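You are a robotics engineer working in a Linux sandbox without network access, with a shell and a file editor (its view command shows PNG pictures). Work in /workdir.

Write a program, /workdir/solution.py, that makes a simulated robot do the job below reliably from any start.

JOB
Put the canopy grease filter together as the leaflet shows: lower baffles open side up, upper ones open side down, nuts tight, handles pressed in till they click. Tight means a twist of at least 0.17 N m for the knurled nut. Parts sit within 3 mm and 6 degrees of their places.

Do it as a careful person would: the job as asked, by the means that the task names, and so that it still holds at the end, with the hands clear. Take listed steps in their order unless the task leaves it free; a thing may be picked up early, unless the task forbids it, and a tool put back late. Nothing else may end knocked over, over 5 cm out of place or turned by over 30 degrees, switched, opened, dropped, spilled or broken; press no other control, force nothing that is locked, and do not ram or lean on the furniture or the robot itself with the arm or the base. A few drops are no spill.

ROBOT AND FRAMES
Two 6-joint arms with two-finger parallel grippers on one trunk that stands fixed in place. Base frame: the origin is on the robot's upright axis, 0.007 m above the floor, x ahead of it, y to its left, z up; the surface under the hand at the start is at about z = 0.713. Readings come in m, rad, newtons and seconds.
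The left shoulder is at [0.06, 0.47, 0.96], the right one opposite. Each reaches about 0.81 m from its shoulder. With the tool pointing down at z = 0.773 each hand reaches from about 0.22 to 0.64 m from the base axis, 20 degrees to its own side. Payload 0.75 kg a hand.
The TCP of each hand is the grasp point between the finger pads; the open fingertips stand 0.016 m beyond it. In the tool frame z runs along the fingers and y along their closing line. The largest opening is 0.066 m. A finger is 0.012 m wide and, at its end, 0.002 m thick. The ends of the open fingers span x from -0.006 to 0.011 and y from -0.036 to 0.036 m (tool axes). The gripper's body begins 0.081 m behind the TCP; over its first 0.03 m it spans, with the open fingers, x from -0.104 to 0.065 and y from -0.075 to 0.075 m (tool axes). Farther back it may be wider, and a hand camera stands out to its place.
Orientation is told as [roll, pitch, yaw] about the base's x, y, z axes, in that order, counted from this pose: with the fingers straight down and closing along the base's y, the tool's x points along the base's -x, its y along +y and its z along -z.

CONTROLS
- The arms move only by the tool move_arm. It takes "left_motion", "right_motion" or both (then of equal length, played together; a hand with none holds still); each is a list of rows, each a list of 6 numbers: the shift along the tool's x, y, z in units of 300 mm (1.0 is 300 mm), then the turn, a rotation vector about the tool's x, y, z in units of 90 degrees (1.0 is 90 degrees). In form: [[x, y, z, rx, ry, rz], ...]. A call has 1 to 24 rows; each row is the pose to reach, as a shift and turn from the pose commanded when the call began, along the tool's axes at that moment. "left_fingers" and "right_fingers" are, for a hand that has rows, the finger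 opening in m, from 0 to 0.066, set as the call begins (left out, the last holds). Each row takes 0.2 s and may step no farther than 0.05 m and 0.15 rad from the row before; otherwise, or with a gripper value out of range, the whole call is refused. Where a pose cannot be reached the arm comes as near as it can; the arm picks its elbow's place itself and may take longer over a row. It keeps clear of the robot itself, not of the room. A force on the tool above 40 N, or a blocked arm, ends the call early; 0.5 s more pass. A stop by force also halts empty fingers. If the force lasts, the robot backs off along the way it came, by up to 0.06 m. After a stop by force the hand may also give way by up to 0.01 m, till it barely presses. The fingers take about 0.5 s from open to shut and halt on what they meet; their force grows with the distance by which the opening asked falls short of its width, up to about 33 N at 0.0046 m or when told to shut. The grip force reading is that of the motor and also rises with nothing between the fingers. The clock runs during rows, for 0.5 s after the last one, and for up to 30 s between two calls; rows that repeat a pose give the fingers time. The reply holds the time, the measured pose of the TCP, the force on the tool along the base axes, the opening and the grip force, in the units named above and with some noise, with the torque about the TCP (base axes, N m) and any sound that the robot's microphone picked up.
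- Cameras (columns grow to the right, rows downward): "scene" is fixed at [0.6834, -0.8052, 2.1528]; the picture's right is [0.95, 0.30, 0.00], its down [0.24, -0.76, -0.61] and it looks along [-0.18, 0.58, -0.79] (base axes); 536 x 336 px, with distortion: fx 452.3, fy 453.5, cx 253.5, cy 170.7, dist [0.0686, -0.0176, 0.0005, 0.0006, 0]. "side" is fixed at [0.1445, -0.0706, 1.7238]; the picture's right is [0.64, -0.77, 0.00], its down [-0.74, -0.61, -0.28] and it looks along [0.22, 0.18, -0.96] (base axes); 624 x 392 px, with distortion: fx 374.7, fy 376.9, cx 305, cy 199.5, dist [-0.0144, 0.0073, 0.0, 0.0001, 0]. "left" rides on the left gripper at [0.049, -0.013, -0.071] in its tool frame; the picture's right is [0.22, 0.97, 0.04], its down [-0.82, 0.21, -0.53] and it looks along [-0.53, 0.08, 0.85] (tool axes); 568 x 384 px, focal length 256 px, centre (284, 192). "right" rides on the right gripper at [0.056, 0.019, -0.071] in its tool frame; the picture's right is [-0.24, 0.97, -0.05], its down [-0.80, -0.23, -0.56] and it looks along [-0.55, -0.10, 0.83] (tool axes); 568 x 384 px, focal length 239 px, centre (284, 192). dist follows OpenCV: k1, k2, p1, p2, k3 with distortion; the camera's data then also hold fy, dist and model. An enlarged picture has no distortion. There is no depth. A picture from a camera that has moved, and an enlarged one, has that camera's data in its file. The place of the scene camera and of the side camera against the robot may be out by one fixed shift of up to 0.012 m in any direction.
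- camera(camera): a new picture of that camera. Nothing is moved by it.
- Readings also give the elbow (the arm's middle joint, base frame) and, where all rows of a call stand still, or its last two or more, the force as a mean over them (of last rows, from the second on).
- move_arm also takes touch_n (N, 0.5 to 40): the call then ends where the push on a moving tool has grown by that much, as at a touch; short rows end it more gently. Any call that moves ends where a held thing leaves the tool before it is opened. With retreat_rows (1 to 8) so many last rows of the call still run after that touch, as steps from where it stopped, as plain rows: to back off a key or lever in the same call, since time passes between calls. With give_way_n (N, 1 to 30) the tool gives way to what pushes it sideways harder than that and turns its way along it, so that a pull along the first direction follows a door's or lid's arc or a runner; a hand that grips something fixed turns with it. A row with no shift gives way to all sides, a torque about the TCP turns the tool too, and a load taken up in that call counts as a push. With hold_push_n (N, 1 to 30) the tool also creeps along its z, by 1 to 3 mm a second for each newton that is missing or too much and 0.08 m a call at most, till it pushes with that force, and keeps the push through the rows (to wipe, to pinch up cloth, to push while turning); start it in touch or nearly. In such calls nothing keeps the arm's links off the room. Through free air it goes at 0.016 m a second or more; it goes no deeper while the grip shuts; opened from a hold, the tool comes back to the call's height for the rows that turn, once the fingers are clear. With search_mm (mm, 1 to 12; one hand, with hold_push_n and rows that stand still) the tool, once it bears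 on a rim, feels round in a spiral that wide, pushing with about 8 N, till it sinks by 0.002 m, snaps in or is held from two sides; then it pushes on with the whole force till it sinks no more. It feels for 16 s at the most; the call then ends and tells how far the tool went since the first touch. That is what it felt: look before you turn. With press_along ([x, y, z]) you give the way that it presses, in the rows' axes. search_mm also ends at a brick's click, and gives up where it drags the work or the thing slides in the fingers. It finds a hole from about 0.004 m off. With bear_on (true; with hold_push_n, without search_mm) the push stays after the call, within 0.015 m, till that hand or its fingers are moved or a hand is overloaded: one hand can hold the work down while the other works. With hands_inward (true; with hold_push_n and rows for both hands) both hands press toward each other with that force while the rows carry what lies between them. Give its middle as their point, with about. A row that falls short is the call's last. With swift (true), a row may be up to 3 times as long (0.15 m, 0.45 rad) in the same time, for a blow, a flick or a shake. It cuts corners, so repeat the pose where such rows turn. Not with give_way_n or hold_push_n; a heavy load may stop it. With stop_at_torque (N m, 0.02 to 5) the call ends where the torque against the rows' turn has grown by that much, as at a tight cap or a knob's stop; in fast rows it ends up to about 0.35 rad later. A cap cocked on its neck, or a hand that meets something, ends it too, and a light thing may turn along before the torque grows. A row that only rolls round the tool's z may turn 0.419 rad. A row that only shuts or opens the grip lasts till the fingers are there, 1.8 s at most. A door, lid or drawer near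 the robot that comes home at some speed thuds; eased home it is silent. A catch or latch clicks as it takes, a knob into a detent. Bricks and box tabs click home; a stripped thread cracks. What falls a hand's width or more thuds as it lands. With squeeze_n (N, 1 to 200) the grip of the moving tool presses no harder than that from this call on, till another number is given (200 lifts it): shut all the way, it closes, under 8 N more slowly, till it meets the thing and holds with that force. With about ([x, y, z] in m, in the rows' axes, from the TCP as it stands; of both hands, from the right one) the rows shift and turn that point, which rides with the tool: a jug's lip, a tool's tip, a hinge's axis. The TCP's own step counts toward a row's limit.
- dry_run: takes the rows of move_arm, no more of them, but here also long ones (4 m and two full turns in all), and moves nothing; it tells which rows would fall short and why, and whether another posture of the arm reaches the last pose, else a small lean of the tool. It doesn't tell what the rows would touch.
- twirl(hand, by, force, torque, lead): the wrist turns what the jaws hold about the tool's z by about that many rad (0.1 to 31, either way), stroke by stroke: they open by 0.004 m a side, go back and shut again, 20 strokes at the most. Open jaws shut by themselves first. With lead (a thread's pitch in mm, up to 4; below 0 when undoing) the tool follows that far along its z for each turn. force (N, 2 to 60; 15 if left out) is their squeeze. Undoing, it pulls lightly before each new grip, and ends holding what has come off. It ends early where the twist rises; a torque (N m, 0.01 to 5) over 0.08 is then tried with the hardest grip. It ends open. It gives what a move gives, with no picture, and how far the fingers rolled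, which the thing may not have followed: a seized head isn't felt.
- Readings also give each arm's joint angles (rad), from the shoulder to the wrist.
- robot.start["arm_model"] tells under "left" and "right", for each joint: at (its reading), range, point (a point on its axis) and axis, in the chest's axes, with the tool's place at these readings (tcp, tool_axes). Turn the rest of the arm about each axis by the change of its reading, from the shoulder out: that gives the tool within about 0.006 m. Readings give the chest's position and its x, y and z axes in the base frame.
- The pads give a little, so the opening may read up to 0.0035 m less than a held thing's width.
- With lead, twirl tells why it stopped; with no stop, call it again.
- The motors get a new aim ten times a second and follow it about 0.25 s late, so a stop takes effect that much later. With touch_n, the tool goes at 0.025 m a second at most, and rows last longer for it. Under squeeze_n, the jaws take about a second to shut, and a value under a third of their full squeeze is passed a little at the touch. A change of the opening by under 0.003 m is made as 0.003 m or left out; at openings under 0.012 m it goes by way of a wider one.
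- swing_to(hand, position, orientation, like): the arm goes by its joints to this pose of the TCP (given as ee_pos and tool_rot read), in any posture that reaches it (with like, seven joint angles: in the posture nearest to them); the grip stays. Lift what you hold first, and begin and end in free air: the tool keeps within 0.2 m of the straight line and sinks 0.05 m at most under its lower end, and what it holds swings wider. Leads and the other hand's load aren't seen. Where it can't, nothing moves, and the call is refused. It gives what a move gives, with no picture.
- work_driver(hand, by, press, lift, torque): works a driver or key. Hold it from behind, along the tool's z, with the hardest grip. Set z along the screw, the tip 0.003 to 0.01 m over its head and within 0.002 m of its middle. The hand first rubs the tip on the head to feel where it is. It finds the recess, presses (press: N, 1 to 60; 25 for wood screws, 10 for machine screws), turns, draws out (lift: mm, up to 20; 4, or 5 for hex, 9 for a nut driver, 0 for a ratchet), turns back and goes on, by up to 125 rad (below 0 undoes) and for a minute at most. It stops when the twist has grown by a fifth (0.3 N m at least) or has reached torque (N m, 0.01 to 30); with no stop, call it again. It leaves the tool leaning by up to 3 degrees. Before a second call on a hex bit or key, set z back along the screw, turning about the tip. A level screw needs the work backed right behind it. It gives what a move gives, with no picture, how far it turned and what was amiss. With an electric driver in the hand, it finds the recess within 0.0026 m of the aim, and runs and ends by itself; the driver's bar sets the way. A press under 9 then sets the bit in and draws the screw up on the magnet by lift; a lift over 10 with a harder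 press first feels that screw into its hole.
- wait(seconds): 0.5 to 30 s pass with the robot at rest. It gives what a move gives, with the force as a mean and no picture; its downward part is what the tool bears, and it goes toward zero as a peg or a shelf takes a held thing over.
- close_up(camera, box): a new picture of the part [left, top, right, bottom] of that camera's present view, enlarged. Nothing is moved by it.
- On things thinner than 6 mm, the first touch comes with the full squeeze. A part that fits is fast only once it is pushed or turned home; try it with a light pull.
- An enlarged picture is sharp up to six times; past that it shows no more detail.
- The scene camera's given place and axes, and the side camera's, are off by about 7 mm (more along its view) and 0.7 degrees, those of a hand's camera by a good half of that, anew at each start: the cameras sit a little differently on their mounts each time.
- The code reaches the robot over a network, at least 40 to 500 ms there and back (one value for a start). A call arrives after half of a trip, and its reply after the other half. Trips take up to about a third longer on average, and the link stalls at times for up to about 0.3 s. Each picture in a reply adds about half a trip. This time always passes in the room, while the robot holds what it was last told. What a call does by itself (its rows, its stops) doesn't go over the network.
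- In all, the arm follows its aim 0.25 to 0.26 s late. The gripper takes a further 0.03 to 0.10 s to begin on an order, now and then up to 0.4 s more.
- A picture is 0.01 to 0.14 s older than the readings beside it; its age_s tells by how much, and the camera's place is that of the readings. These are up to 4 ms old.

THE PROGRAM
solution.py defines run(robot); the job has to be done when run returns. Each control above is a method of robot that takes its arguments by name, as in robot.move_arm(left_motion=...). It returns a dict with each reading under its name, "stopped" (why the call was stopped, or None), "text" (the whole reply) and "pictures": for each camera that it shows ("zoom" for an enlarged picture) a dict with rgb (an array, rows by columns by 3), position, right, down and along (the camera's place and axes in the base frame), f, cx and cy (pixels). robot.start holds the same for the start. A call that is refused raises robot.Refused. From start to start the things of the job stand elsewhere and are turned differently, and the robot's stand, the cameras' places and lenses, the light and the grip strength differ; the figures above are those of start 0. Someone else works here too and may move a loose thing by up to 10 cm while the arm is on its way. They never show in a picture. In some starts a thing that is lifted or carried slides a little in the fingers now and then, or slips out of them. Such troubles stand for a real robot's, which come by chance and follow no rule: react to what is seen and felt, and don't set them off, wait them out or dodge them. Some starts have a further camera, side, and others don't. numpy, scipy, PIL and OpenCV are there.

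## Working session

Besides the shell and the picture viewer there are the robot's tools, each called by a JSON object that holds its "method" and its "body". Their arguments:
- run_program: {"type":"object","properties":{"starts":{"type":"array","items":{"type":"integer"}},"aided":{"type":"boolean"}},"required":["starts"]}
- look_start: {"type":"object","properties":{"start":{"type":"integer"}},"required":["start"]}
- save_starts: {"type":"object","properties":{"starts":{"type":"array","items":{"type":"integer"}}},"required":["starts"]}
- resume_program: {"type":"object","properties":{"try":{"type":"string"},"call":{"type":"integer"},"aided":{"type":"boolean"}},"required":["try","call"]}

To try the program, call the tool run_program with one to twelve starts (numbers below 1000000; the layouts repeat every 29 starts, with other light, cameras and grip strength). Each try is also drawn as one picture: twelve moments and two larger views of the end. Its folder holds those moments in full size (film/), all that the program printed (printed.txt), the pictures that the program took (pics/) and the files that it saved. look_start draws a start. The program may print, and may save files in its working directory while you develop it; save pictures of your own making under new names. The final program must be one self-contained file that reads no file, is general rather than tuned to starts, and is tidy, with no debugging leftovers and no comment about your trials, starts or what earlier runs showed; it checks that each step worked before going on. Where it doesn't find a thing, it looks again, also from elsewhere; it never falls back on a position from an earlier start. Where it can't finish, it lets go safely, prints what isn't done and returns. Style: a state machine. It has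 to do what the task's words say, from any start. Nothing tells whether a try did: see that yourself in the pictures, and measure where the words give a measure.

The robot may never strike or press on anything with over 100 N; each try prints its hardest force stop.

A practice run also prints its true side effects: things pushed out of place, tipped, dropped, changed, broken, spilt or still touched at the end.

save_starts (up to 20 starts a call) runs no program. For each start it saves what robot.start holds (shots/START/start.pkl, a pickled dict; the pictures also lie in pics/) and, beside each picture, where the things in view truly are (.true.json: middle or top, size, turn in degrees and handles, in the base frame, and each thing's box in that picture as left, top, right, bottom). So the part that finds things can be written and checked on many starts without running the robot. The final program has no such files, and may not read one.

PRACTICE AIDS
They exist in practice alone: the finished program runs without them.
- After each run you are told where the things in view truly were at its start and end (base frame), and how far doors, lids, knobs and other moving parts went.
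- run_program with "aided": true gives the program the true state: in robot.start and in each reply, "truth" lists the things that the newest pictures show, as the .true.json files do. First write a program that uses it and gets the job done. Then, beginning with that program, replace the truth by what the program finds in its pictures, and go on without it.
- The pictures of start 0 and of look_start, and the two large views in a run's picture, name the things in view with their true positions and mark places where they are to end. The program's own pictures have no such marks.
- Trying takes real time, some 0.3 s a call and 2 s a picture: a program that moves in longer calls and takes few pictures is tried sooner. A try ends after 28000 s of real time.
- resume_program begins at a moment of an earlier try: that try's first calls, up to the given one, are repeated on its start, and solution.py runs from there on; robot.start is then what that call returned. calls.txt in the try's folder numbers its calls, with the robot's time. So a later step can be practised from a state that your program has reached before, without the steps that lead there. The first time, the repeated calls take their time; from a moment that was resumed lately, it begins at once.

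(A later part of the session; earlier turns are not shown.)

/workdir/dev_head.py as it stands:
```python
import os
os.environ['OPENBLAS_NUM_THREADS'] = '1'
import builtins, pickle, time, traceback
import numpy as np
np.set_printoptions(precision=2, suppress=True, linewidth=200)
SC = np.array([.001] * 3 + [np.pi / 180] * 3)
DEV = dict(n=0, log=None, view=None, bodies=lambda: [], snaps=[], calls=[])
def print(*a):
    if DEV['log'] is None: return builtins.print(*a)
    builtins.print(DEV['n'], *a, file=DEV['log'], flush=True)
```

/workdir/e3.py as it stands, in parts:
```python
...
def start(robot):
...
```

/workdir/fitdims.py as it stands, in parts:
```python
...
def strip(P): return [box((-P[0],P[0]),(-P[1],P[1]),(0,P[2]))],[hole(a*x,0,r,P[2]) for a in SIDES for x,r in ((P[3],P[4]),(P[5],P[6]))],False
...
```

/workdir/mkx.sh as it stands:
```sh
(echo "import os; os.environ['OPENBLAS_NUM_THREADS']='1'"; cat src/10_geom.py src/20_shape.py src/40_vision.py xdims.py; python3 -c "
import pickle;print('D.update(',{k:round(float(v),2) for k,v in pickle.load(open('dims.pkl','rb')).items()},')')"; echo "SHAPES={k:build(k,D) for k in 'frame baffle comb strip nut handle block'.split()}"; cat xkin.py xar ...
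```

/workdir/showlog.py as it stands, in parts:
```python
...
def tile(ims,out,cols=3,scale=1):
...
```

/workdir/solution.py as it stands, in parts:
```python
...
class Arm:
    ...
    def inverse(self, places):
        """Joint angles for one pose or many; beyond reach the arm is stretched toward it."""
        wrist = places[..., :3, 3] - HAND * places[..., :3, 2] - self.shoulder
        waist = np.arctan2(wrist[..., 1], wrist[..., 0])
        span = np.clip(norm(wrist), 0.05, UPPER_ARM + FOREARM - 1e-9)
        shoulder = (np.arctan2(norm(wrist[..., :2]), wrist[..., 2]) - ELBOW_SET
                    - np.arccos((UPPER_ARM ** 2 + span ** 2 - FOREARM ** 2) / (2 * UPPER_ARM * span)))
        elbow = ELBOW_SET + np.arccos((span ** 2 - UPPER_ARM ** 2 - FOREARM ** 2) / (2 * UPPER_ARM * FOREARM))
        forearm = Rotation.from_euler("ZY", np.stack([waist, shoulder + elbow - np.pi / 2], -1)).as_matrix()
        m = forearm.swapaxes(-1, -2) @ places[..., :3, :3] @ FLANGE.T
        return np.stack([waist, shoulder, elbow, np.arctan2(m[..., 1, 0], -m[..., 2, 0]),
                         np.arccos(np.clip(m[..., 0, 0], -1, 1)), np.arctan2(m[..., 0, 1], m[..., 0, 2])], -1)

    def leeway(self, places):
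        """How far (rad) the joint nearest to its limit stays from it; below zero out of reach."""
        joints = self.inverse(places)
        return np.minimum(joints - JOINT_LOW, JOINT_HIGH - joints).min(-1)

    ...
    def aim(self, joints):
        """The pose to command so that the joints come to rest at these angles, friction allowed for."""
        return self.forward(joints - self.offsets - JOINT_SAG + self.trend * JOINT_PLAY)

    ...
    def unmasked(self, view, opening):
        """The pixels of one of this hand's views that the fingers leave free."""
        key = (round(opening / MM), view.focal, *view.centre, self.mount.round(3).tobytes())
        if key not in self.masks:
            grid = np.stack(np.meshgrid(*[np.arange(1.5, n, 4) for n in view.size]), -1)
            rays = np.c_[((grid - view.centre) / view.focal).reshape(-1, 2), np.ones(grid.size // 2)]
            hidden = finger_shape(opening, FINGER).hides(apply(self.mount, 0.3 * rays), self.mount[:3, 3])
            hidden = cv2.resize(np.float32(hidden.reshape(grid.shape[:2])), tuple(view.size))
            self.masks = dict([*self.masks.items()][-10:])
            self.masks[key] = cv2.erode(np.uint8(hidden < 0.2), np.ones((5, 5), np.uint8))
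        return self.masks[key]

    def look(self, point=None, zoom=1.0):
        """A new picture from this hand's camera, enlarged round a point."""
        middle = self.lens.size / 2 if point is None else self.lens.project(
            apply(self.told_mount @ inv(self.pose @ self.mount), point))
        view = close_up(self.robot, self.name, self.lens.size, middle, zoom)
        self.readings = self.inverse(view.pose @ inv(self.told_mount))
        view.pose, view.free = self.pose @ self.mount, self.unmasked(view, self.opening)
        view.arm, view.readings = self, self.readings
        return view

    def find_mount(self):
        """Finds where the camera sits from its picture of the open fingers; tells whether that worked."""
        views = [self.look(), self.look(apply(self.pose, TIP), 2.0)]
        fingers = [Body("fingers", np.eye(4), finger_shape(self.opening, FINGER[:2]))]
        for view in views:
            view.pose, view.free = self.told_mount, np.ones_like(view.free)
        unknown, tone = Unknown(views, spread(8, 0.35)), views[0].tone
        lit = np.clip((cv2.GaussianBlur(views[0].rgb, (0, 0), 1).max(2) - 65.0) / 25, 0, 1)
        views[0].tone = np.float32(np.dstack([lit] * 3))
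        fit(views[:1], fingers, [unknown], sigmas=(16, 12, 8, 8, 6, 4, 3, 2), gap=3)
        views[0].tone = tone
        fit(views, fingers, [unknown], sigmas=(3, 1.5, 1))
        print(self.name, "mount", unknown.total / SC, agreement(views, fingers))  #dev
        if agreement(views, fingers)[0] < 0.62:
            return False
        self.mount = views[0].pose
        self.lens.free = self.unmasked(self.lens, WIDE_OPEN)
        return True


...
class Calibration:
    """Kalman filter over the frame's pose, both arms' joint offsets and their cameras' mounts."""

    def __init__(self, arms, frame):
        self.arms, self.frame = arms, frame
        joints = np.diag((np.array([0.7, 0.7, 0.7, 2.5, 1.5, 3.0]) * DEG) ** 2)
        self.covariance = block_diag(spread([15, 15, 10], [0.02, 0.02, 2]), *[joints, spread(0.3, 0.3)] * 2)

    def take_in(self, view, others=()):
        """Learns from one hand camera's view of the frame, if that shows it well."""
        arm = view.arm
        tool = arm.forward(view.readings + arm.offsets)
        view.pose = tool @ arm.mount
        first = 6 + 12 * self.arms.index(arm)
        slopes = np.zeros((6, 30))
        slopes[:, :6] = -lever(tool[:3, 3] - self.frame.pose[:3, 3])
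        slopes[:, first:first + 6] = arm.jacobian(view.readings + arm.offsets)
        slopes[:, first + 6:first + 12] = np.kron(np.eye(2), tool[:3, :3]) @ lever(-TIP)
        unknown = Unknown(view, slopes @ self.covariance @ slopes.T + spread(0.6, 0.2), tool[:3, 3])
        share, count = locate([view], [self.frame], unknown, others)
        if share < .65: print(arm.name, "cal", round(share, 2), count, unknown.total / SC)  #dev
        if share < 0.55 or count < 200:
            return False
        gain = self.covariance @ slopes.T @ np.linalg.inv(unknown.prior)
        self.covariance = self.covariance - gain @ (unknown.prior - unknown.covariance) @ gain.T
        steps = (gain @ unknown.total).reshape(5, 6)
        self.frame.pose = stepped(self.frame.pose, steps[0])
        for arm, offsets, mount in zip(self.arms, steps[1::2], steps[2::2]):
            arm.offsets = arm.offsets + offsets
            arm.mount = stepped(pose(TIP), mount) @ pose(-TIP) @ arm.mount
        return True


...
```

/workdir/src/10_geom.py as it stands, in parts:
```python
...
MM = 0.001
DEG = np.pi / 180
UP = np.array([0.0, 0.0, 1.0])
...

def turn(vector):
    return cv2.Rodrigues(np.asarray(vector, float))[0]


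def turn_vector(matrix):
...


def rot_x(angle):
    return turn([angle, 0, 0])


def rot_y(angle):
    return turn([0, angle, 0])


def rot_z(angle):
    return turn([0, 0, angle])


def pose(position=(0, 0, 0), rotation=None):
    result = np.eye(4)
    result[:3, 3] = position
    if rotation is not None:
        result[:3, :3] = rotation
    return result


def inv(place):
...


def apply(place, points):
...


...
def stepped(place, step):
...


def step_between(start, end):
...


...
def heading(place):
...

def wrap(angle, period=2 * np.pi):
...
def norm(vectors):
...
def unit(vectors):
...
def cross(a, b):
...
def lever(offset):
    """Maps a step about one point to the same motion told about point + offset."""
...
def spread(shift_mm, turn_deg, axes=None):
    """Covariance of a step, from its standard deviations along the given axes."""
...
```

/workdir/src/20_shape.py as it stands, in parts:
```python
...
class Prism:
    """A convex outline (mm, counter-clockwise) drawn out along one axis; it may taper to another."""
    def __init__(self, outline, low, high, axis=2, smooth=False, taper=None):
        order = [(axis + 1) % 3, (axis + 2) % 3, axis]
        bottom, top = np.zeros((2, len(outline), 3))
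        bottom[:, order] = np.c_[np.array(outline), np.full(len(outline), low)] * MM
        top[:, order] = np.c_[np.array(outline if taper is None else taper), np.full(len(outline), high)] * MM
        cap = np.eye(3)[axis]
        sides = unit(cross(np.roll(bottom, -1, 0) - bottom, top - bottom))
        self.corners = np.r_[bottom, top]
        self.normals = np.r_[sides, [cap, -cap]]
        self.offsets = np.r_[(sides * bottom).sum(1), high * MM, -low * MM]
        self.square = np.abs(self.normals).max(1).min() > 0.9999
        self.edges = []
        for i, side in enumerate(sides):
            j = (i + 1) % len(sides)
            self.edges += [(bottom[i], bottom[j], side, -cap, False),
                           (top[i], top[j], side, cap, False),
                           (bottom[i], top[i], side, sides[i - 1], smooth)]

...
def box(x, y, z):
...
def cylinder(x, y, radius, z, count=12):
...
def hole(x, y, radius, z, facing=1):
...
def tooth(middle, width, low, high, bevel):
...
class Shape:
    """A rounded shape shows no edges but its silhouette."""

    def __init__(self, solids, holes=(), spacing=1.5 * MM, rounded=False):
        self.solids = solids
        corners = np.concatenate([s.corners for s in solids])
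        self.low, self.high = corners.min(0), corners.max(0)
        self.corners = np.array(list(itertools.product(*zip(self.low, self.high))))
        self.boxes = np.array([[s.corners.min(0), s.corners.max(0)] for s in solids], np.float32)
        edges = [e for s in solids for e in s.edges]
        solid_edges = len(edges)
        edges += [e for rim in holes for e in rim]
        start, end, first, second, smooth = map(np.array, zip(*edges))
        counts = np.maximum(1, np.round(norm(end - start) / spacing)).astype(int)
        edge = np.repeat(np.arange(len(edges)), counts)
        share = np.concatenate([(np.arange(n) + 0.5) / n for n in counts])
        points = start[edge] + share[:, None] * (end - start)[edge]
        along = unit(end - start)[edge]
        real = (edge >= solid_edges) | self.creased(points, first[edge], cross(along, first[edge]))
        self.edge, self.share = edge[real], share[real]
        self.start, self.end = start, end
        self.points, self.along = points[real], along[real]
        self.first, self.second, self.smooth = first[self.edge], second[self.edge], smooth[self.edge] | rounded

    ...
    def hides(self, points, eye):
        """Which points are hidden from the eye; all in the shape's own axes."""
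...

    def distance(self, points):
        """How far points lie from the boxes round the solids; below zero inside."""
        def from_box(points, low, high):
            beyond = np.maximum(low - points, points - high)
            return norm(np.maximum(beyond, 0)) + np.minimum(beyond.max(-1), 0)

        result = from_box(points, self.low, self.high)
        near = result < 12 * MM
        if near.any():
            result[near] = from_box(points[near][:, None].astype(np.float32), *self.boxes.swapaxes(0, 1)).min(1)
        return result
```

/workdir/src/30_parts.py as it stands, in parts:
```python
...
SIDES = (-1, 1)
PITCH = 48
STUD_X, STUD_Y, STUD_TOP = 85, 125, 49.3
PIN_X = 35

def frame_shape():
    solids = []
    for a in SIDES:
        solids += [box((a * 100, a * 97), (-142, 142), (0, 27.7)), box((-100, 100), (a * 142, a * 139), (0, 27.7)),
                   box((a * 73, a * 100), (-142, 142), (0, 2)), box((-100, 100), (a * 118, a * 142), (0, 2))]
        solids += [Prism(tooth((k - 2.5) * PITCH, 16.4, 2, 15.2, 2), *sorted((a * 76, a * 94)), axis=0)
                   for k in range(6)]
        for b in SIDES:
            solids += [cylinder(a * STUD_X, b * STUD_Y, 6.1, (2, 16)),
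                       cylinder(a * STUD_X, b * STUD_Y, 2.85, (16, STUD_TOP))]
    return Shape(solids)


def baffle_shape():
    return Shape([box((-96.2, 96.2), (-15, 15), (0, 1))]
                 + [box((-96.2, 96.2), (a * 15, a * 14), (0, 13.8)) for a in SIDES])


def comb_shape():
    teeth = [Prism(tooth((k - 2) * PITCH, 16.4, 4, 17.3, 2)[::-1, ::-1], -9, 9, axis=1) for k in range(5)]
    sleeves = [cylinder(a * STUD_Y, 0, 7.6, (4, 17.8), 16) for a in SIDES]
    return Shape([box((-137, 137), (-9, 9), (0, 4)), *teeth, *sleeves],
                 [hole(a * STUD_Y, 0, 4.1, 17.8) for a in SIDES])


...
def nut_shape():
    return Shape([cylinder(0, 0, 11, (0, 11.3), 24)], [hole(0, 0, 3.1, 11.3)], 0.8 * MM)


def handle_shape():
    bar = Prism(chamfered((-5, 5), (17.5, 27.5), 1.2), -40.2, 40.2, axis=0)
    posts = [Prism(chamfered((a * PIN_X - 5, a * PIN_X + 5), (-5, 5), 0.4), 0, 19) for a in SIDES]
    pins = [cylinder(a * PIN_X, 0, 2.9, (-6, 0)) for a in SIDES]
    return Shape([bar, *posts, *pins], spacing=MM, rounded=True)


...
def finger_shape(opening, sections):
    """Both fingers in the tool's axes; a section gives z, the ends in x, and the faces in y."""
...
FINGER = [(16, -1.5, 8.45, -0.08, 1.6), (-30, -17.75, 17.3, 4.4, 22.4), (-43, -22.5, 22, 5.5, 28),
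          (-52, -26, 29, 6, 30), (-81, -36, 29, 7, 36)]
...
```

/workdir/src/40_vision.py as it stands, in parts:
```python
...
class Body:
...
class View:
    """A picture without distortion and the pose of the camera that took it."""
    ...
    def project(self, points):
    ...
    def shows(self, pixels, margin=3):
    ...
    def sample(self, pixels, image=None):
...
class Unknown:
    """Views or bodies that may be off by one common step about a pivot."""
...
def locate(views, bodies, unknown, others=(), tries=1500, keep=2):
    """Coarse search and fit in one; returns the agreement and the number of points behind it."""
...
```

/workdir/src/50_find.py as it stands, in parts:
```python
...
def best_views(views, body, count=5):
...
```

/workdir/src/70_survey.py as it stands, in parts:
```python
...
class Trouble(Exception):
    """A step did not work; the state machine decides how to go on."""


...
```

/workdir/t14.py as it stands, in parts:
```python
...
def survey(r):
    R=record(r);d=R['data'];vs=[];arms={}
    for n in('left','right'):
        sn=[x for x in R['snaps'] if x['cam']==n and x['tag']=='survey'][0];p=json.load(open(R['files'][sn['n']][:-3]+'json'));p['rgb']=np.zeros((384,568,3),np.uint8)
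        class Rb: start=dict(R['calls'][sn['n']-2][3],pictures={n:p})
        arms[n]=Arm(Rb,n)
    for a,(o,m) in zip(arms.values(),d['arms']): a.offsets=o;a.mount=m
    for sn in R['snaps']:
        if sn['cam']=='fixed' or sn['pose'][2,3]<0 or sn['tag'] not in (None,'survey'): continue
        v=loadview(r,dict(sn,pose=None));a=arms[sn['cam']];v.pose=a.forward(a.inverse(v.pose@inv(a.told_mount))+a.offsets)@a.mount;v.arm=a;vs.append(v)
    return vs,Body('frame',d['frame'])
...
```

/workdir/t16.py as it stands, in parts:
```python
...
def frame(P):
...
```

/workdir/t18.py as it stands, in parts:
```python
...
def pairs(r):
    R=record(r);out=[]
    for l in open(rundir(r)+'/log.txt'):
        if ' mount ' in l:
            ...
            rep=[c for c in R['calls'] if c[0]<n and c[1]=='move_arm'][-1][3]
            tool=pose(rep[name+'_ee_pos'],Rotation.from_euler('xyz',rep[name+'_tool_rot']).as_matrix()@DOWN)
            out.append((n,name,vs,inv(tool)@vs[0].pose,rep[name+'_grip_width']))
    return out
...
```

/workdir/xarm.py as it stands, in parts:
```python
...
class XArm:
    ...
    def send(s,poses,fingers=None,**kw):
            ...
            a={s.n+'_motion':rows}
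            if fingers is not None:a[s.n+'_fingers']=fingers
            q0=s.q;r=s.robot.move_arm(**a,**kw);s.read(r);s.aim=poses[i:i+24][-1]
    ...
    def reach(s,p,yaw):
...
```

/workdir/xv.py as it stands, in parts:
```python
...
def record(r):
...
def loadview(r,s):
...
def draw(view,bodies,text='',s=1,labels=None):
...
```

```bash
cd /workdir && python - <<'EOF'
import re
def sub(f,a,b,c=1):
    s=open(f).read(); assert a in s,(f,a); open(f,'w').write(s.replace(a,b) if c==0 else s.replace(a,b,c))
# ---- geometry: vectorised rotations and poses
sub('src/10_geom.py','''def turn(vector):
    return cv2.Rodrigues(np.asarray(vector, float))[0]
''','''def turn(vector):
    vector = np.asarray(vector, float)
    return cv2.Rodrigues(vector)[0] if vector.ndim == 1 else Rotation.from_rotvec(vector).as_matrix()
''')
sub('src/10_geom.py','turn([angle, 0, 0])','turn(np.multiply.outer(angle, [1, 0, 0]))')
sub('src/10_geom.py','turn([0, angle, 0])','turn(np.multiply.outer(angle, [0, 1, 0]))')
sub('src/10_geom.py','turn([0, 0, angle])','turn(np.multiply.outer(angle, [0, 0, 1]))')
sub('src/10_geom.py','''def pose(position=(0, 0, 0), rotation=None):
    result = np.eye(4)
    result[:3, 3] = position
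    if rotation is not None:
        result[:3, :3] = rotation
    return result
''','''def pose(position=(0, 0, 0), rotation=np.eye(3)):
    result = np.zeros((*max(np.shape(position)[:-1], np.shape(rotation)[:-2]), 4, 4))
    result[..., :3, :3], result[..., :3, 3], result[..., 3, 3] = rotation, position, 1
    return result
''')
# ---- shapes
sub('src/20_shape.py','''    """A rounded shape shows no edges but its silhouette."""

    def __init__(self, solids, holes=(), spacing=1.5 * MM, rounded=False):''','''    """A rounded shape shows no edges but its silhouette; the bulk is what a hand has to keep clear of."""

    def __init__(self, solids, holes=(), spacing=1.5 * MM, rounded=False, bulk=None):''')
sub('src/20_shape.py','''        self.boxes = np.array([[s.corners.min(0), s.corners.max(0)] for s in solids], np.float32)
''','''        self.boxes = np.float32([s.bounds for s in solids])
        self.bulk = np.float32([s.bounds for s in bulk] if bulk else [(self.low, self.high)])
''')
sub('src/20_shape.py','''        self.normals = np.r_[sides''','''        self.bounds = self.corners.min(0), self.corners.max(0)
        self.normals = np.r_[sides''')
s=open('src/20_shape.py').read(); i=s.index('    def distance(self, points):')
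open('src/20_shape.py','w').write(s[:i]+'''    def distance(self, points):
        """How far points lie from the bulk; below zero inside."""
        def from_box(points, low, high):
            x, y, z = (np.maximum(low[k] - points[..., k], points[..., k] - high[k]) for k in range(3))
            outside = np.sqrt(np.maximum(x, 0) ** 2 + np.maximum(y, 0) ** 2 + np.maximum(z, 0) ** 2)
            return outside + np.minimum(np.maximum(np.maximum(x, y), z), 0)

        result = from_box(points, self.low, self.high)
        near = result < 25 * MM
        if len(self.bulk) > 1 and near.any():
            points = points[near]
            result[near] = np.min([from_box(points, *bounds) for bounds in self.bulk], 0)
        return result
''')
sub('src/30_parts.py','''def frame_shape():
    solids = []
    for a in SIDES:
        solids += [box((a * 100, a * 97), (-142, 142), (0, 27.7)), box((-100, 100), (a * 142, a * 139), (0, 27.7)),
                   box((a * 73, a * 100), (-142, 142), (0, 2)), box((-100, 100), (a * 118, a * 142), (0, 2))]
        solids += [Prism(tooth((k - 2.5) * PITCH, 16.4, 2, 15.2, 2), *sorted((a * 76, a * 94)), axis=0)
                   for k in range(6)]
        for b in SIDES:
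            solids += [cylinder(a * STUD_X, b * STUD_Y, 6.1, (2, 16)),
                       cylinder(a * STUD_X, b * STUD_Y, 2.85, (16, STUD_TOP))]
    return Shape(solids)
''','''def frame_shape():
    main, details, rows = [], [], []
    for a in SIDES:
        main += [box((a * 100, a * 97), (-142, 142), (0, 27.7)), box((-100, 100), (a * 142, a * 139), (0, 27.7)),
                 box((a * 73, a * 100), (-142, 142), (0, 2)), box((-100, 100), (a * 118, a * 142), (0, 2))]
        main += [cylinder(a * STUD_X, b * STUD_Y, 2.9, (16, STUD_TOP)) for b in SIDES]
        details += [cylinder(a * STUD_X, b * STUD_Y, 6.1, (2, 16)) for b in SIDES]
        details += [Prism(tooth((k - 2.5) * PITCH, 16.4, 2, 15.2, 2), *sorted((a * 76, a * 94)), axis=0)
                    for k in range(6)]
        rows.append(box((a * 76, a * 94), (-130, 130), (0, 15.2)))
    return Shape(main + details, bulk=main + rows)
''')
sub('src/30_parts.py','85, 125, 49.3','85, 125, 49')
sub('src/30_parts.py','''box((-96.2, 96.2), (-15, 15), (0, 1))''','''box((-96.2, 96.2), (-15, 15), (0, 1.1))''')
sub('src/30_parts.py','(a * 15, a * 14)','(a * 15, a * 13.9)')
sub('src/30_parts.py','16.4, 4, 17.3, 2','16.4, 4, 17.6, 2')
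sub('src/30_parts.py','7.6, (4, 17.8)','7.8, (4, 18)')
sub('src/30_parts.py','4.1, 17.8','4.1, 18')
sub('src/30_parts.py','(0, 11.3), 24)], [hole(0, 0, 3.1, 11.3)]','(0, 11.8), 24)], [hole(0, 0, 3.2, 11.8)]')
sub('src/30_parts.py','spacing=MM, rounded=True)','spacing=MM, rounded=True, bulk=[bar, *posts, *pins])')
EOF
cat > src/60_arm.py <<'EOF'


# ---------------------------------------------------------------------------
# The arms. Poses are those of the true tool: the joint readings corrected by
# offsets that are found from pictures at the start.
# ---------------------------------------------------------------------------

UPPER_ARM, ELBOW_SET, FOREARM, HAND = np.hypot(0.3, 0.06), np.arctan2(0.06, 0.3), 0.3, 0.1997
FLANGE = np.array([[0, 0, 1.0], [0, 1, 0], [-1, 0, 0]])
DOWN = np.diag([-1.0, 1.0, -1.0])
TIP = np.array([3.5, 0, 16]) * MM
JOINT_LOW = np.array([-2.0, -1.2, 0.36, -2.0, 0.15, -2.98])
JOINT_HIGH = np.array([2.0, 1.2, 2.9, 2.0, 2.15, 2.98])
JOINT_SAG = np.array([0, 0.012, 0, 0, 0, 0])
JOINT_PLAY = np.array([0.002, 0.014, 0.004, 0.002, 0.0015, 0.0015])
WIDE_OPEN = 66 * MM


class Trouble(Exception):
    """A step did not work; the state machine decides how to go on."""


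def hand_points():
    """Points on the surface of the shut hand, and for each the way it goes as the fingers open."""
    points = []
    for z in (16, 13, 9, 4, -2, -9, -17, -26, -37, -50, -65):
        x0, x1, inner, outer = (np.interp(-z, -np.array(FINGER)[:, 0], column) for column in np.array(FINGER).T[1:])
        section = [(x, outer) for x in np.linspace(x0, x1, 3 if z > 5 else 5)] + [(x0, inner), (x1, inner)] * (z < 10)
        points += [(x, side * y, z, side) for x, y in section for side in SIDES]
    points += [(x, y, -81, 0) for x in (-45, -20, 5, 30) for y in (-75, -50, 50, 75)]
    points += [(x, y, z, 0) for y in (-25, 0, 25) for x, z in ((-60, -81), (-82, -83), (-104, -85), (-125, -135))]
    points += [(x, y, z, 0) for y in (-35, 0, 35) for x, z in ((40, -72), (68, -60), (75, -90))]
    points += [(x, side * y, z, 0) for side in SIDES for x in (-45, 32) for y, z in ((75, -111), (50, -215))]
    points = np.array(points)
    return points[:, :3] * MM, np.outer(points[:, 3], [0, 0.5, 0])


HULL, HULL_OPENING = hand_points()


class Arm:
    def __init__(self, robot, name):
        self.robot, self.name = robot, name
        self.shoulder = np.array([0.06, 0.47 if name == "left" else -0.47, 0.96])
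        self.offsets, self.trend = np.zeros(6), np.zeros(6)
        self.load = self.grasp = None
        self.read(robot.start)
        self.sought = self.readings
        self.lens = View(robot.start["pictures"][name])
        self.lens.pose = self.told_mount = self.mount = inv(self.pose) @ self.lens.pose
        self.masks = {}

    def forward(self, joints):
        waist, shoulder, elbow, a, b, c = np.transpose(joints)
        rotation = rot_z(waist) @ rot_y(shoulder + elbow - np.pi / 2)
        wrist = (self.shoulder + UPPER_ARM * (rot_z(waist) @ rot_y(shoulder + ELBOW_SET))[..., 2]
                 + FOREARM * rotation[..., 0])
        rotation = rotation @ rot_x(a) @ rot_y(b) @ rot_x(c) @ FLANGE
        return pose(wrist + HAND * rotation[..., 2], rotation)

    def inverse(self, places):
        """Joint angles for one pose or many; beyond reach the arm is stretched toward it."""
        wrist = places[..., :3, 3] - HAND * places[..., :3, 2] - self.shoulder
        waist = np.arctan2(wrist[..., 1], wrist[..., 0])
        span = np.clip(norm(wrist), 0.05, UPPER_ARM + FOREARM - 1e-9)
        shoulder = (np.arctan2(norm(wrist[..., :2]), wrist[..., 2]) - ELBOW_SET
                    - np.arccos((UPPER_ARM ** 2 + span ** 2 - FOREARM ** 2) / (2 * UPPER_ARM * span)))
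        elbow = ELBOW_SET + np.arccos((span ** 2 - UPPER_ARM ** 2 - FOREARM ** 2) / (2 * UPPER_ARM * FOREARM))
        m = (rot_z(waist) @ rot_y(shoulder + elbow - np.pi / 2)).swapaxes(-1, -2) @ places[..., :3, :3] @ FLANGE.T
        return np.stack([waist, shoulder, elbow, np.arctan2(m[..., 1, 0], -m[..., 2, 0]),
                         np.arccos(np.clip(m[..., 0, 0], -1, 1)), np.arctan2(m[..., 0, 1], m[..., 0, 2])], -1)

    def leeway(self, places):
        """How far (rad) the joint nearest to its limit stays from it; below zero out of reach."""
        joints = self.inverse(places)
        return np.minimum(joints - JOINT_LOW, JOINT_HIGH - joints).min(-1)

    def jacobian(self, joints):
        here = self.forward(joints)
        return np.array([step_between(here, self.forward(joints + 1e-4 * axis)) for axis in np.eye(6)]).T / 1e-4

    def read(self, reply):
        rotation = Rotation.from_euler("xyz", reply[self.name + "_tool_rot"]).as_matrix() @ DOWN
        self.note(pose(reply[self.name + "_ee_pos"], rotation))
        self.opening = reply[self.name + "_grip_width"]
        self.reply = reply

    def note(self, told):
        self.readings = self.inverse(told)
        if self.load:
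            self.load.pose = self.pose @ inv(self.grasp)

    @property
    def joints(self):
        return self.readings + self.offsets

    @property
    def pose(self):
        return self.forward(self.joints)

    @property
    def tip(self):
        return apply(self.pose, TIP)

    def line(self, start, end, pace):
        """Joint angles row by row: the tool goes straight, turns as its joints allow, and keeps a load level."""
        first, last = self.forward(start), self.forward(end)
        count = int(norm(last[:3, 3] - first[:3, 3]) / pace) + 1
        for _ in range(3):
            share = np.linspace(0, 1, count + 1)[:, None]
            even = start + share * (end - start)
            rotations = self.forward(even)[:, :3, :3]
            if self.load:
                up = unit(first[2, :3] + share * (last[2, :3] - first[2, :3]))
                rotations = turn(cross((rotations @ up[..., None])[..., 0], UP)) @ rotations
            path = self.inverse(pose(first[:3, 3] + share * (last[:3, 3] - first[:3, 3]), rotations))
            path = np.clip(even + wrap(path - even), np.minimum(JOINT_LOW, start), np.maximum(JOINT_HIGH, start))
            steepest = norm(turn_vector(rotations[1:] @ rotations[:-1].swapaxes(1, 2))).max() / 0.13
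            if steepest < 1:
                break
            count = int(count * steepest) + 1
        return list(path[1:])

    def path(self, targets, pace=0.04):
        path = [self.sought + self.offsets]
        for target in targets:
            path += self.line(path[-1], np.clip(self.inverse(target), JOINT_LOW, JOINT_HIGH), pace)
        return path

    def aim(self, joints):
        """The pose to command so that the joints come to rest at these angles, friction allowed for."""
        return self.forward(joints - self.offsets - JOINT_SAG + self.trend * JOINT_PLAY)

    def move(self, *targets, pace=0.04, rest=0, fingers=None, **options):
        """Goes through the poses in straight lines, by so many metres a row."""
        path = self.path(targets, pace)
        path += path[-1:] * rest
        aims = [self.aim(path[0])]
        for before, joints in zip(path, path[1:]):
            self.trend = np.clip(self.trend + (joints - before) / 0.0015, -1, 1)
            step = step_between(aims[-1], self.aim(joints))
            count = int(max(norm(step[:3]) / 0.049, norm(step[3:]) / 0.148)) + 1
            aims += [stepped(aims[-1], step * (k + 1) / count) for k in range(count)]
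        if fingers is not None:
            options[self.name + "_fingers"] = float(np.clip(fingers, 0, WIDE_OPEN))
        for k in range(0, len(aims) - 1, 24):
            steps = [step_between(np.eye(4), inv(aims[k]) @ aim) for aim in aims[k + 1:k + 25]]
            rows = (np.array(steps) / np.repeat([0.3, np.pi / 2], 3)).tolist()
            self.read(self.robot.move_arm(**{self.name + "_motion": rows}, **options))
            if self.reply["stopped"]:
                self.sought = self.readings
                raise Trouble(f"the {self.name} arm was stopped: {self.reply['stopped']}")
        self.sought = path[-1] - self.offsets

    def miss(self, target, points):
        """By how much the worst of some points of the tool is off: sideways, and in height."""
        error = apply(self.pose, points) - apply(target, points)
        return np.array([norm(error[:, :2]).max(), abs(error[:, 2].mean())])

    def settle(self, target, within, points=(TIP,), tries=8):
        """Corrects till the points are within so many mm of their places, sideways and in height."""
        for attempt in range(tries):
            DEV['settle'] = (attempt, self.miss(target, points) / MM)  #dev
            if (self.miss(target, points) < np.multiply(within, MM) * (1 + 0.1 * attempt)).all():
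                return True
            self.sought = self.sought + (0.6 if attempt else 0.85) * (self.readings - self.sought)
            self.move(target, rest=1)
        return False

    def unmasked(self, view, opening):
        """The pixels of one of this hand's views that the fingers leave free."""
        key = (round(opening / MM), view.focal, *view.centre, self.mount.round(3).tobytes())
        if key not in self.masks:
            grid = np.stack(np.meshgrid(*[np.arange(1.5, n, 4) for n in view.size]), -1)
            rays = np.c_[((grid - view.centre) / view.focal).reshape(-1, 2), np.ones(grid.size // 2)]
            hidden = finger_shape(opening, FINGER).hides(apply(self.mount, 0.3 * rays), self.mount[:3, 3])
            hidden = cv2.resize(np.float32(hidden.reshape(grid.shape[:2])), tuple(view.size))
            self.masks = dict([*self.masks.items()][-10:])
            self.masks[key] = cv2.erode(np.uint8(hidden < 0.2), np.ones((5, 5), np.uint8))
        return self.masks[key]

    def look(self, point=None, zoom=1.0):
        """A new picture from this hand's camera, enlarged round a point."""
        middle = self.lens.size / 2 if point is None else self.lens.project(
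            apply(self.told_mount @ inv(self.pose @ self.mount), point))
        view = close_up(self.robot, self.name, self.lens.size, middle, zoom)
        self.note(view.pose @ inv(self.told_mount))
        view.pose, view.free = self.pose @ self.mount, self.unmasked(view, self.opening)
        view.arm, view.readings = self, self.readings
        return view

    def find_mount(self):
        """Finds where the camera sits from its picture of the open fingers; tells whether that worked."""
        views = [self.look(), self.look(self.tip, 2.0)]
        fingers = [Body("fingers", np.eye(4), finger_shape(self.opening, FINGER[:2]))]
        for view in views:
            view.pose, view.free = self.told_mount, np.ones_like(view.free)
        share, _ = locate(views, fingers, Unknown(views, spread(6, 0.35)), tries=6000, keep=3)
        if share < 0.66:
            print(self.name, "mount", share)  #dev
            return False
        self.mount = views[0].pose
        self.lens.free = self.unmasked(self.lens, WIDE_OPEN)
        return True


def close_up(robot, camera, size, middle, zoom):
    half = size / zoom / 2
    middle = np.clip(middle, half, size - half)
    corners = [int(round(x)) for x in (*(middle - half), *(middle + half))]
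    return View(robot.close_up(camera=camera, box=corners)["pictures"]["zoom"])


class Calibration:
    """Kalman filter over the frame's pose, both arms' joint offsets and their cameras' mounts."""

    def __init__(self, arms, frame):
        self.arms, self.frame = arms, frame
        joints = np.diag((np.array([0.7, 0.7, 0.7, 2.5, 1.5, 3.0]) * DEG) ** 2)
        self.covariance = block_diag(spread([15, 15, 10], [0.02, 0.02, 2]), *[joints, spread(0.3, 0.3)] * 2)

    def take_in(self, view):
        """Learns from one hand camera's view of the frame, if that shows it well."""
        arm = view.arm
        tool = arm.forward(view.readings + arm.offsets)
        view.pose = tool @ arm.mount
        first = 6 + 12 * self.arms.index(arm)
        slopes = np.zeros((6, 30))
        slopes[:, :6] = -lever(tool[:3, 3] - self.frame.pose[:3, 3])
        slopes[:, first:first + 6] = arm.jacobian(view.readings + arm.offsets)
        slopes[:, first + 6:first + 12] = np.kron(np.eye(2), tool[:3, :3]) @ lever(-TIP)
        unknown = Unknown(view, slopes @ self.covariance @ slopes.T + spread(0.6, 0.2), tool[:3, 3])
        share, count = locate([view], [self.frame], unknown)
        if share < .65: print(arm.name, "cal", round(share, 2), count, unknown.total / SC)  #dev
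        if share < 0.55 or count < 200:
            return False
        gain = self.covariance @ slopes.T @ np.linalg.inv(unknown.prior)
        self.covariance = self.covariance - gain @ (unknown.prior - unknown.covariance) @ gain.T
        steps = (gain @ unknown.total).reshape(5, 6)
        self.frame.pose = stepped(self.frame.pose, steps[0])
        for arm, offsets, mount in zip(self.arms, steps[1::2], steps[2::2]):
            arm.offsets = arm.offsets + offsets
            arm.mount = stepped(pose(TIP), mount) @ pose(-TIP) @ arm.mount
        return True
EOF
cat > ed.py <<'EOF'
import glob
def F(n): return glob.glob(f'src/{n}_*.py')[0] if isinstance(n,int) else n
def sub(f,a,b):
    f=F(f);s=open(f).read(); assert s.count(a)==1,(f,s.count(a),a); open(f,'w').write(s.replace(a,b))
def redef(f,name,new):
    """replace a def (by its first line's start) with new text"""
    f=F(f);L=open(f).read().split('\n');i=[k for k,l in enumerate(L) if l.lstrip().startswith('def %s('%name)];assert len(i)==1,(name,i);i=i[0]
    ind=len(L[i])-len(L[i].lstrip());j=i+1
    while j<len(L) and (not L[j].strip() or len(L[j])-len(L[j].lstrip())>ind): j+=1
    k=j
    while not L[j-1].strip(): j-=1
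    L[i:(j if new else k)]=new.strip('\n').split('\n') if new else [];open(f,'w').write('\n'.join(L))
EOF
cat > show.py <<'EOF'
import sys,glob
for name in sys.argv[1:]:
  for f in sorted(glob.glob('src/*.py')):
    L=open(f).read().split('\n')
    for i,l in enumerate(L):
        if l.lstrip().startswith(('def %s('%name,'class %s:'%name,'class %s('%name)):
            ind=len(l)-len(l.lstrip());j=i+1
            while j<len(L) and (not L[j].strip() or len(L[j])-len(L[j].lstrip())>ind): j+=1
            print('#',f);print('\n'.join(L[i:j]).rstrip())
EOF
grep -h bounds runs/013_*/log.txt | cut -c1-150; python - <<'EOF'
from xv import *
for d in sorted(glob.glob('runs/013_*')):
    R=record(d.split('/')[1])
    if R['data'] and 'bodies' in R['data']: F=R['data']['frame'];print(d[-2:],sum(k=='baffle' and p[2,2]>0 for k,p in R['data']['bodies']),sum(k=='baffle' and p[2,2]<0 for k,p in R['data']['bodies']),F[:2,3],round(heading(F)/DEG))
EOF
```

```text
62 bounds [('wall', array([0.45, 0.66]), 1), ('leaflet', array([0.61, 0.22]), -88)]
61 bounds [('wall', array([0.49, 0.6 ]), -8), ('leaflet', array([0.66, 0.13]), -99)]
61 bounds [('wall', array([0.62, 0.63]), -4), ('leaflet', array([0.68, 0.18]), -94)]
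63 bounds [('wall', array([0.47, 0.62]), -5), ('leaflet', array([0.64, 0.15]), -94)]
62 bounds [('wall', array([0.48, 0.65]), -5), ('leaflet', array([0.71, 0.18]), -95)]
62 bounds [('wall', array([0.45, 0.58]), -8), ('leaflet', array([0.66, 0.09]), -98)]
61 bounds [('wall', array([0.6 , 0.62]), -3), ('leaflet', array([ 0.64, -0.28]), -90)]
70 bounds [('wall', array([0.53, 0.65]), -1), ('leaflet', array([0.67, 0.2 ]), -90)]
61 bounds [('wall', array([0.46, 0.64]), -7), ('leaflet', array([0.68, 0.17]), -96)]
63 bounds [('wall', array([0.41, 0.6 ]), -6), ('leaflet', array([0.64, 0.13]), -97)]
61 bounds [('wall', array([0.6 , 0.67]), 4), ('leaflet', array([0.6 , 0.23]), -86)]
29 5 4 [0.37 0.21] 9
30 5 4 [0.42 0.16] -8
31 5 4 [0.43 0.2 ] -1
33 5 4 [0.4  0.16] -11
34 5 4 [0.48 0.22] 2
35 5 4 [0.42 0.12] -13
37 5 4 [0.45 0.18] -3
38 5 4 [0.43 0.22] -16
39 5 4 [0.44 0.19] -8
40 4 5 [0.4  0.15] -2
46 4 5 [0.36 0.2 ] 4
```

```bash
cd /workdir && python - <<'EOF'
from ed import *
sub(70,'''class Trouble(Exception):
    """A step did not work; the state machine decides how to go on."""


''','')
EOF
cat > t20.py <<'EOF'
from t14 import *
ims=[]
for s in ('40','46'):
    r='013_start'+s;vs,fr=survey(r);bs=[Body(*b) for b in record(r)['data']['bodies']]
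    print([(b.middle[:2],int(b.pose[2,2]>0)) for b in bs if b.kind=='baffle'])
    for y in (-.05,.45):
      for v in best_views(vs,Body('block',pose([.38,y,.72])),1):
        ims.append(draw(v,[b for b in bs if b.kind=='baffle'],s=1.2,labels=['U' if b.pose[2,2]>0 else 'D' for b in bs if b.kind=='baffle']))
tile(ims,'tmp/a.png',2,1)
EOF
python t20.py
```

```text
[(array([0.43, 0.48]), 0), (array([0.37, 0.44]), 0), (array([0.4, 0.4]), 0), (array([ 0.37, -0.15]), 1), (array([ 0.33, -0.27]), 1), (array([ 0.36, -0.09]), 1), (array([ 0.34, -0.21]), 1), (array([ 0.49, -0.16]), 0), (array([ 0.33, -0.03]), 0)]
[(array([0.34, 0.51]), 0), (array([0.34, 0.46]), 0), (array([ 0.39, -0.15]), 1), (array([ 0.34, -0.23]), 1), (array([ 0.35, -0.05]), 1), (array([0.32, 0.57]), 0), (array([0.25, 0.4 ]), 0), (array([ 0.4, -0.1]), 1), (array([0.29, 0.02]), 0)]
```

View /workdir/tmp/a.png

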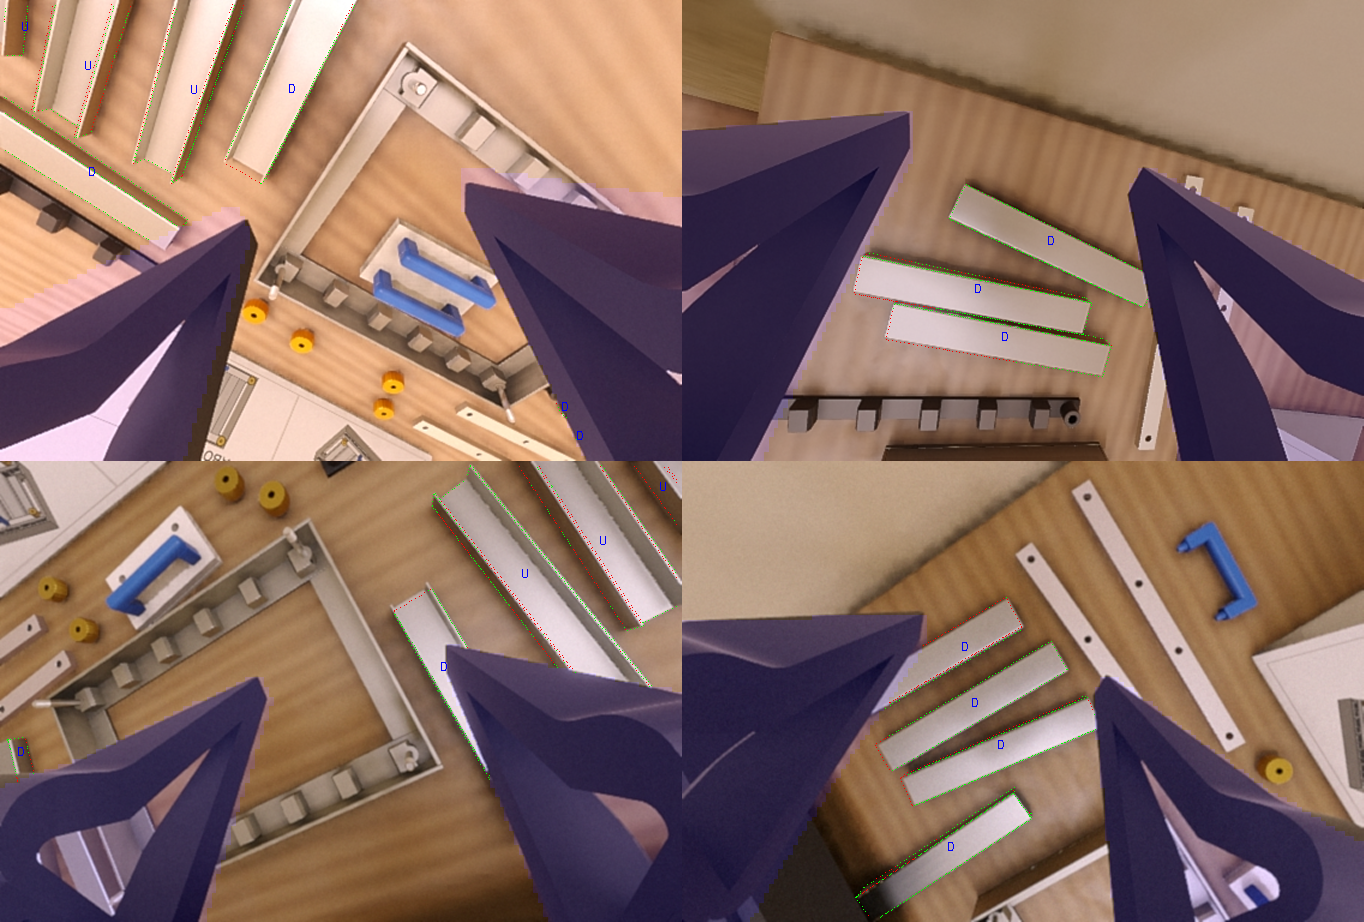

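```bash
cd /workdir && cat > t21.py <<'EOF'
from xv import *
def views(r): return [loadview(r,s) for s in record(r)['snaps'] if s['cam']!='fixed' and s['pose'][2,3]>0 and s['tag'] in (None,'survey')]
def hollow(vs,b):
    top=np.stack(np.meshgrid(np.arange(-11.,12),np.arange(-80.,81,8),[13.8 if b.pose[2,2]>0 else 0],indexing='ij'),-1)[:,:,0][...,[1,0,2]]*MM
    out=[]
    for v in vs:
        P=apply(b.pose,top);p=v.project(P);ok=v.shows(p).all(0)
        eye=apply(inv(b.pose),v.pose[:3,3]);sl=abs(eye[1]/eye[2])
        if ok.sum()>=5 and .4<sl<1.7:
            prof=v.sample(p[:,ok]).mean(2);prof=np.median(prof-prof.mean(0),1);out.append(np.ptp(prof))
    return out
if __name__=='__main__':
  U,D=[],[]
  for d in sorted(glob.glob('runs/013_*')):
    r=d.split('/')[1];R=record(r)
    if not R['data'] or 'bodies' not in R['data']: continue
    vs=views(r)
    for b in [Body(*b) for b in R['data']['bodies'] if b[0]=='baffle']:
        h=hollow(best_views(vs,b,8),b);(U if b.pose[2,2]>0 else D).append((round(float(np.mean(h)),2) if h else -1,len(h)))
  print(sorted(U));print(sorted(D))
EOF
python t21.py
```

```text
[(-1, 0), (-1, 0), (-1, 0), (0.13, 1), (0.17, 1), (0.18, 3), (0.2, 1), (0.2, 3), (0.21, 1), (0.21, 1), (0.21, 4), (0.22, 3), (0.22, 3), (0.22, 4), (0.22, 4), (0.23, 1), (0.23, 3), (0.24, 4), (0.25, 2), (0.25, 2), (0.25, 3), (0.29, 1), (0.31, 3), (0.31, 3), (0.31, 5), (0.31, 5), (0.32, 6), (0.33, 4), (0.33, 5), (0.34, 2), (0.34, 2), (0.34, 3), (0.35, 1), (0.35, 3), (0.35, 5), (0.38, 3), (0.39, 1), (0.39, 2), (0.39, 4), (0.4, 3), (0.4, 3), (0.41, 3), (0.41, 4), (0.42, 4), (0.43, 3), (0.45, 2), (0.45, 4), (0.47, 5), (0.49, 2), (0.53, 4), (0.54, 2), (0.55, 2), (0.59, 3)]
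[(-1, 0), (-1, 0), (-1, 0), (-1, 0), (-1, 0), (-1, 0), (-1, 0), (-1, 0), (-1, 0), (-1, 0), (0.01, 1), (0.01, 1), (0.01, 1), (0.02, 1), (0.02, 1), (0.02, 2), (0.02, 2), (0.02, 2), (0.02, 4), (0.02, 4), (0.03, 2), (0.03, 3), (0.04, 1), (0.04, 1), (0.04, 1), (0.04, 2), (0.04, 4), (0.05, 2), (0.05, 2), (0.05, 2), (0.06, 1), (0.14, 4), (0.18, 5), (0.21, 3), (0.26, 2), (0.26, 6), (0.34, 6), (0.36, 4), (0.38, 4), (0.39, 5), (0.48, 3), (0.49, 2), (0.51, 5), (0.52, 3), (0.63, 3), (0.75, 2)]
```

```bash
cd /workdir && python - <<'EOF'
from ed import *
sub('t14.py','''a.offsets=o;a.mount=m
''','''
        a.offsets=o;a.mount=m;sn=[x for x in R['snaps'] if x['cam']==a.name and x['tag']=='survey'][-1]
        a.told_mount=inv(a.forward(a.inverse(sn['pose']@inv(m))-o))@loadview(r,dict(sn,pose=None)).pose
''')
sub('t21.py','from xv import *','from t14 import *')
sub('t21.py','vs=views(r)','vs=survey(r)[0]')
sub('t21.py','np.mean(h)','np.median(h)')
EOF
python t21.py
```

```text
[(-1, 0), (-1, 0), (-1, 0), (0.13, 1), (0.17, 1), (0.19, 3), (0.19, 3), (0.2, 1), (0.2, 3), (0.21, 1), (0.21, 1), (0.21, 4), (0.22, 3), (0.22, 4), (0.23, 1), (0.23, 3), (0.23, 4), (0.23, 4), (0.25, 2), (0.25, 2), (0.25, 5), (0.28, 5), (0.29, 1), (0.29, 5), (0.29, 5), (0.31, 3), (0.31, 4), (0.34, 2), (0.34, 2), (0.34, 6), (0.35, 1), (0.35, 3), (0.36, 3), (0.36, 4), (0.37, 4), (0.37, 5), (0.38, 3), (0.38, 5), (0.39, 1), (0.39, 2), (0.39, 3), (0.4, 3), (0.4, 4), (0.41, 5), (0.43, 3), (0.44, 2), (0.45, 3), (0.46, 4), (0.47, 4), (0.48, 2), (0.53, 4), (0.54, 2), (0.55, 2)]
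[(-1, 0), (-1, 0), (-1, 0), (-1, 0), (-1, 0), (-1, 0), (-1, 0), (-1, 0), (-1, 0), (-1, 0), (-1, 0), (0.01, 1), (0.01, 1), (0.01, 1), (0.01, 1), (0.01, 2), (0.01, 3), (0.01, 5), (0.02, 1), (0.02, 1), (0.02, 2), (0.02, 2), (0.02, 2), (0.02, 3), (0.02, 4), (0.02, 4), (0.02, 4), (0.02, 5), (0.03, 2), (0.03, 3), (0.03, 3), (0.03, 6), (0.04, 1), (0.04, 2), (0.04, 4), (0.04, 4), (0.05, 2), (0.05, 2), (0.05, 2), (0.06, 1), (0.06, 6), (0.09, 2), (0.15, 3), (0.27, 2), (0.37, 4), (0.55, 3)]
```

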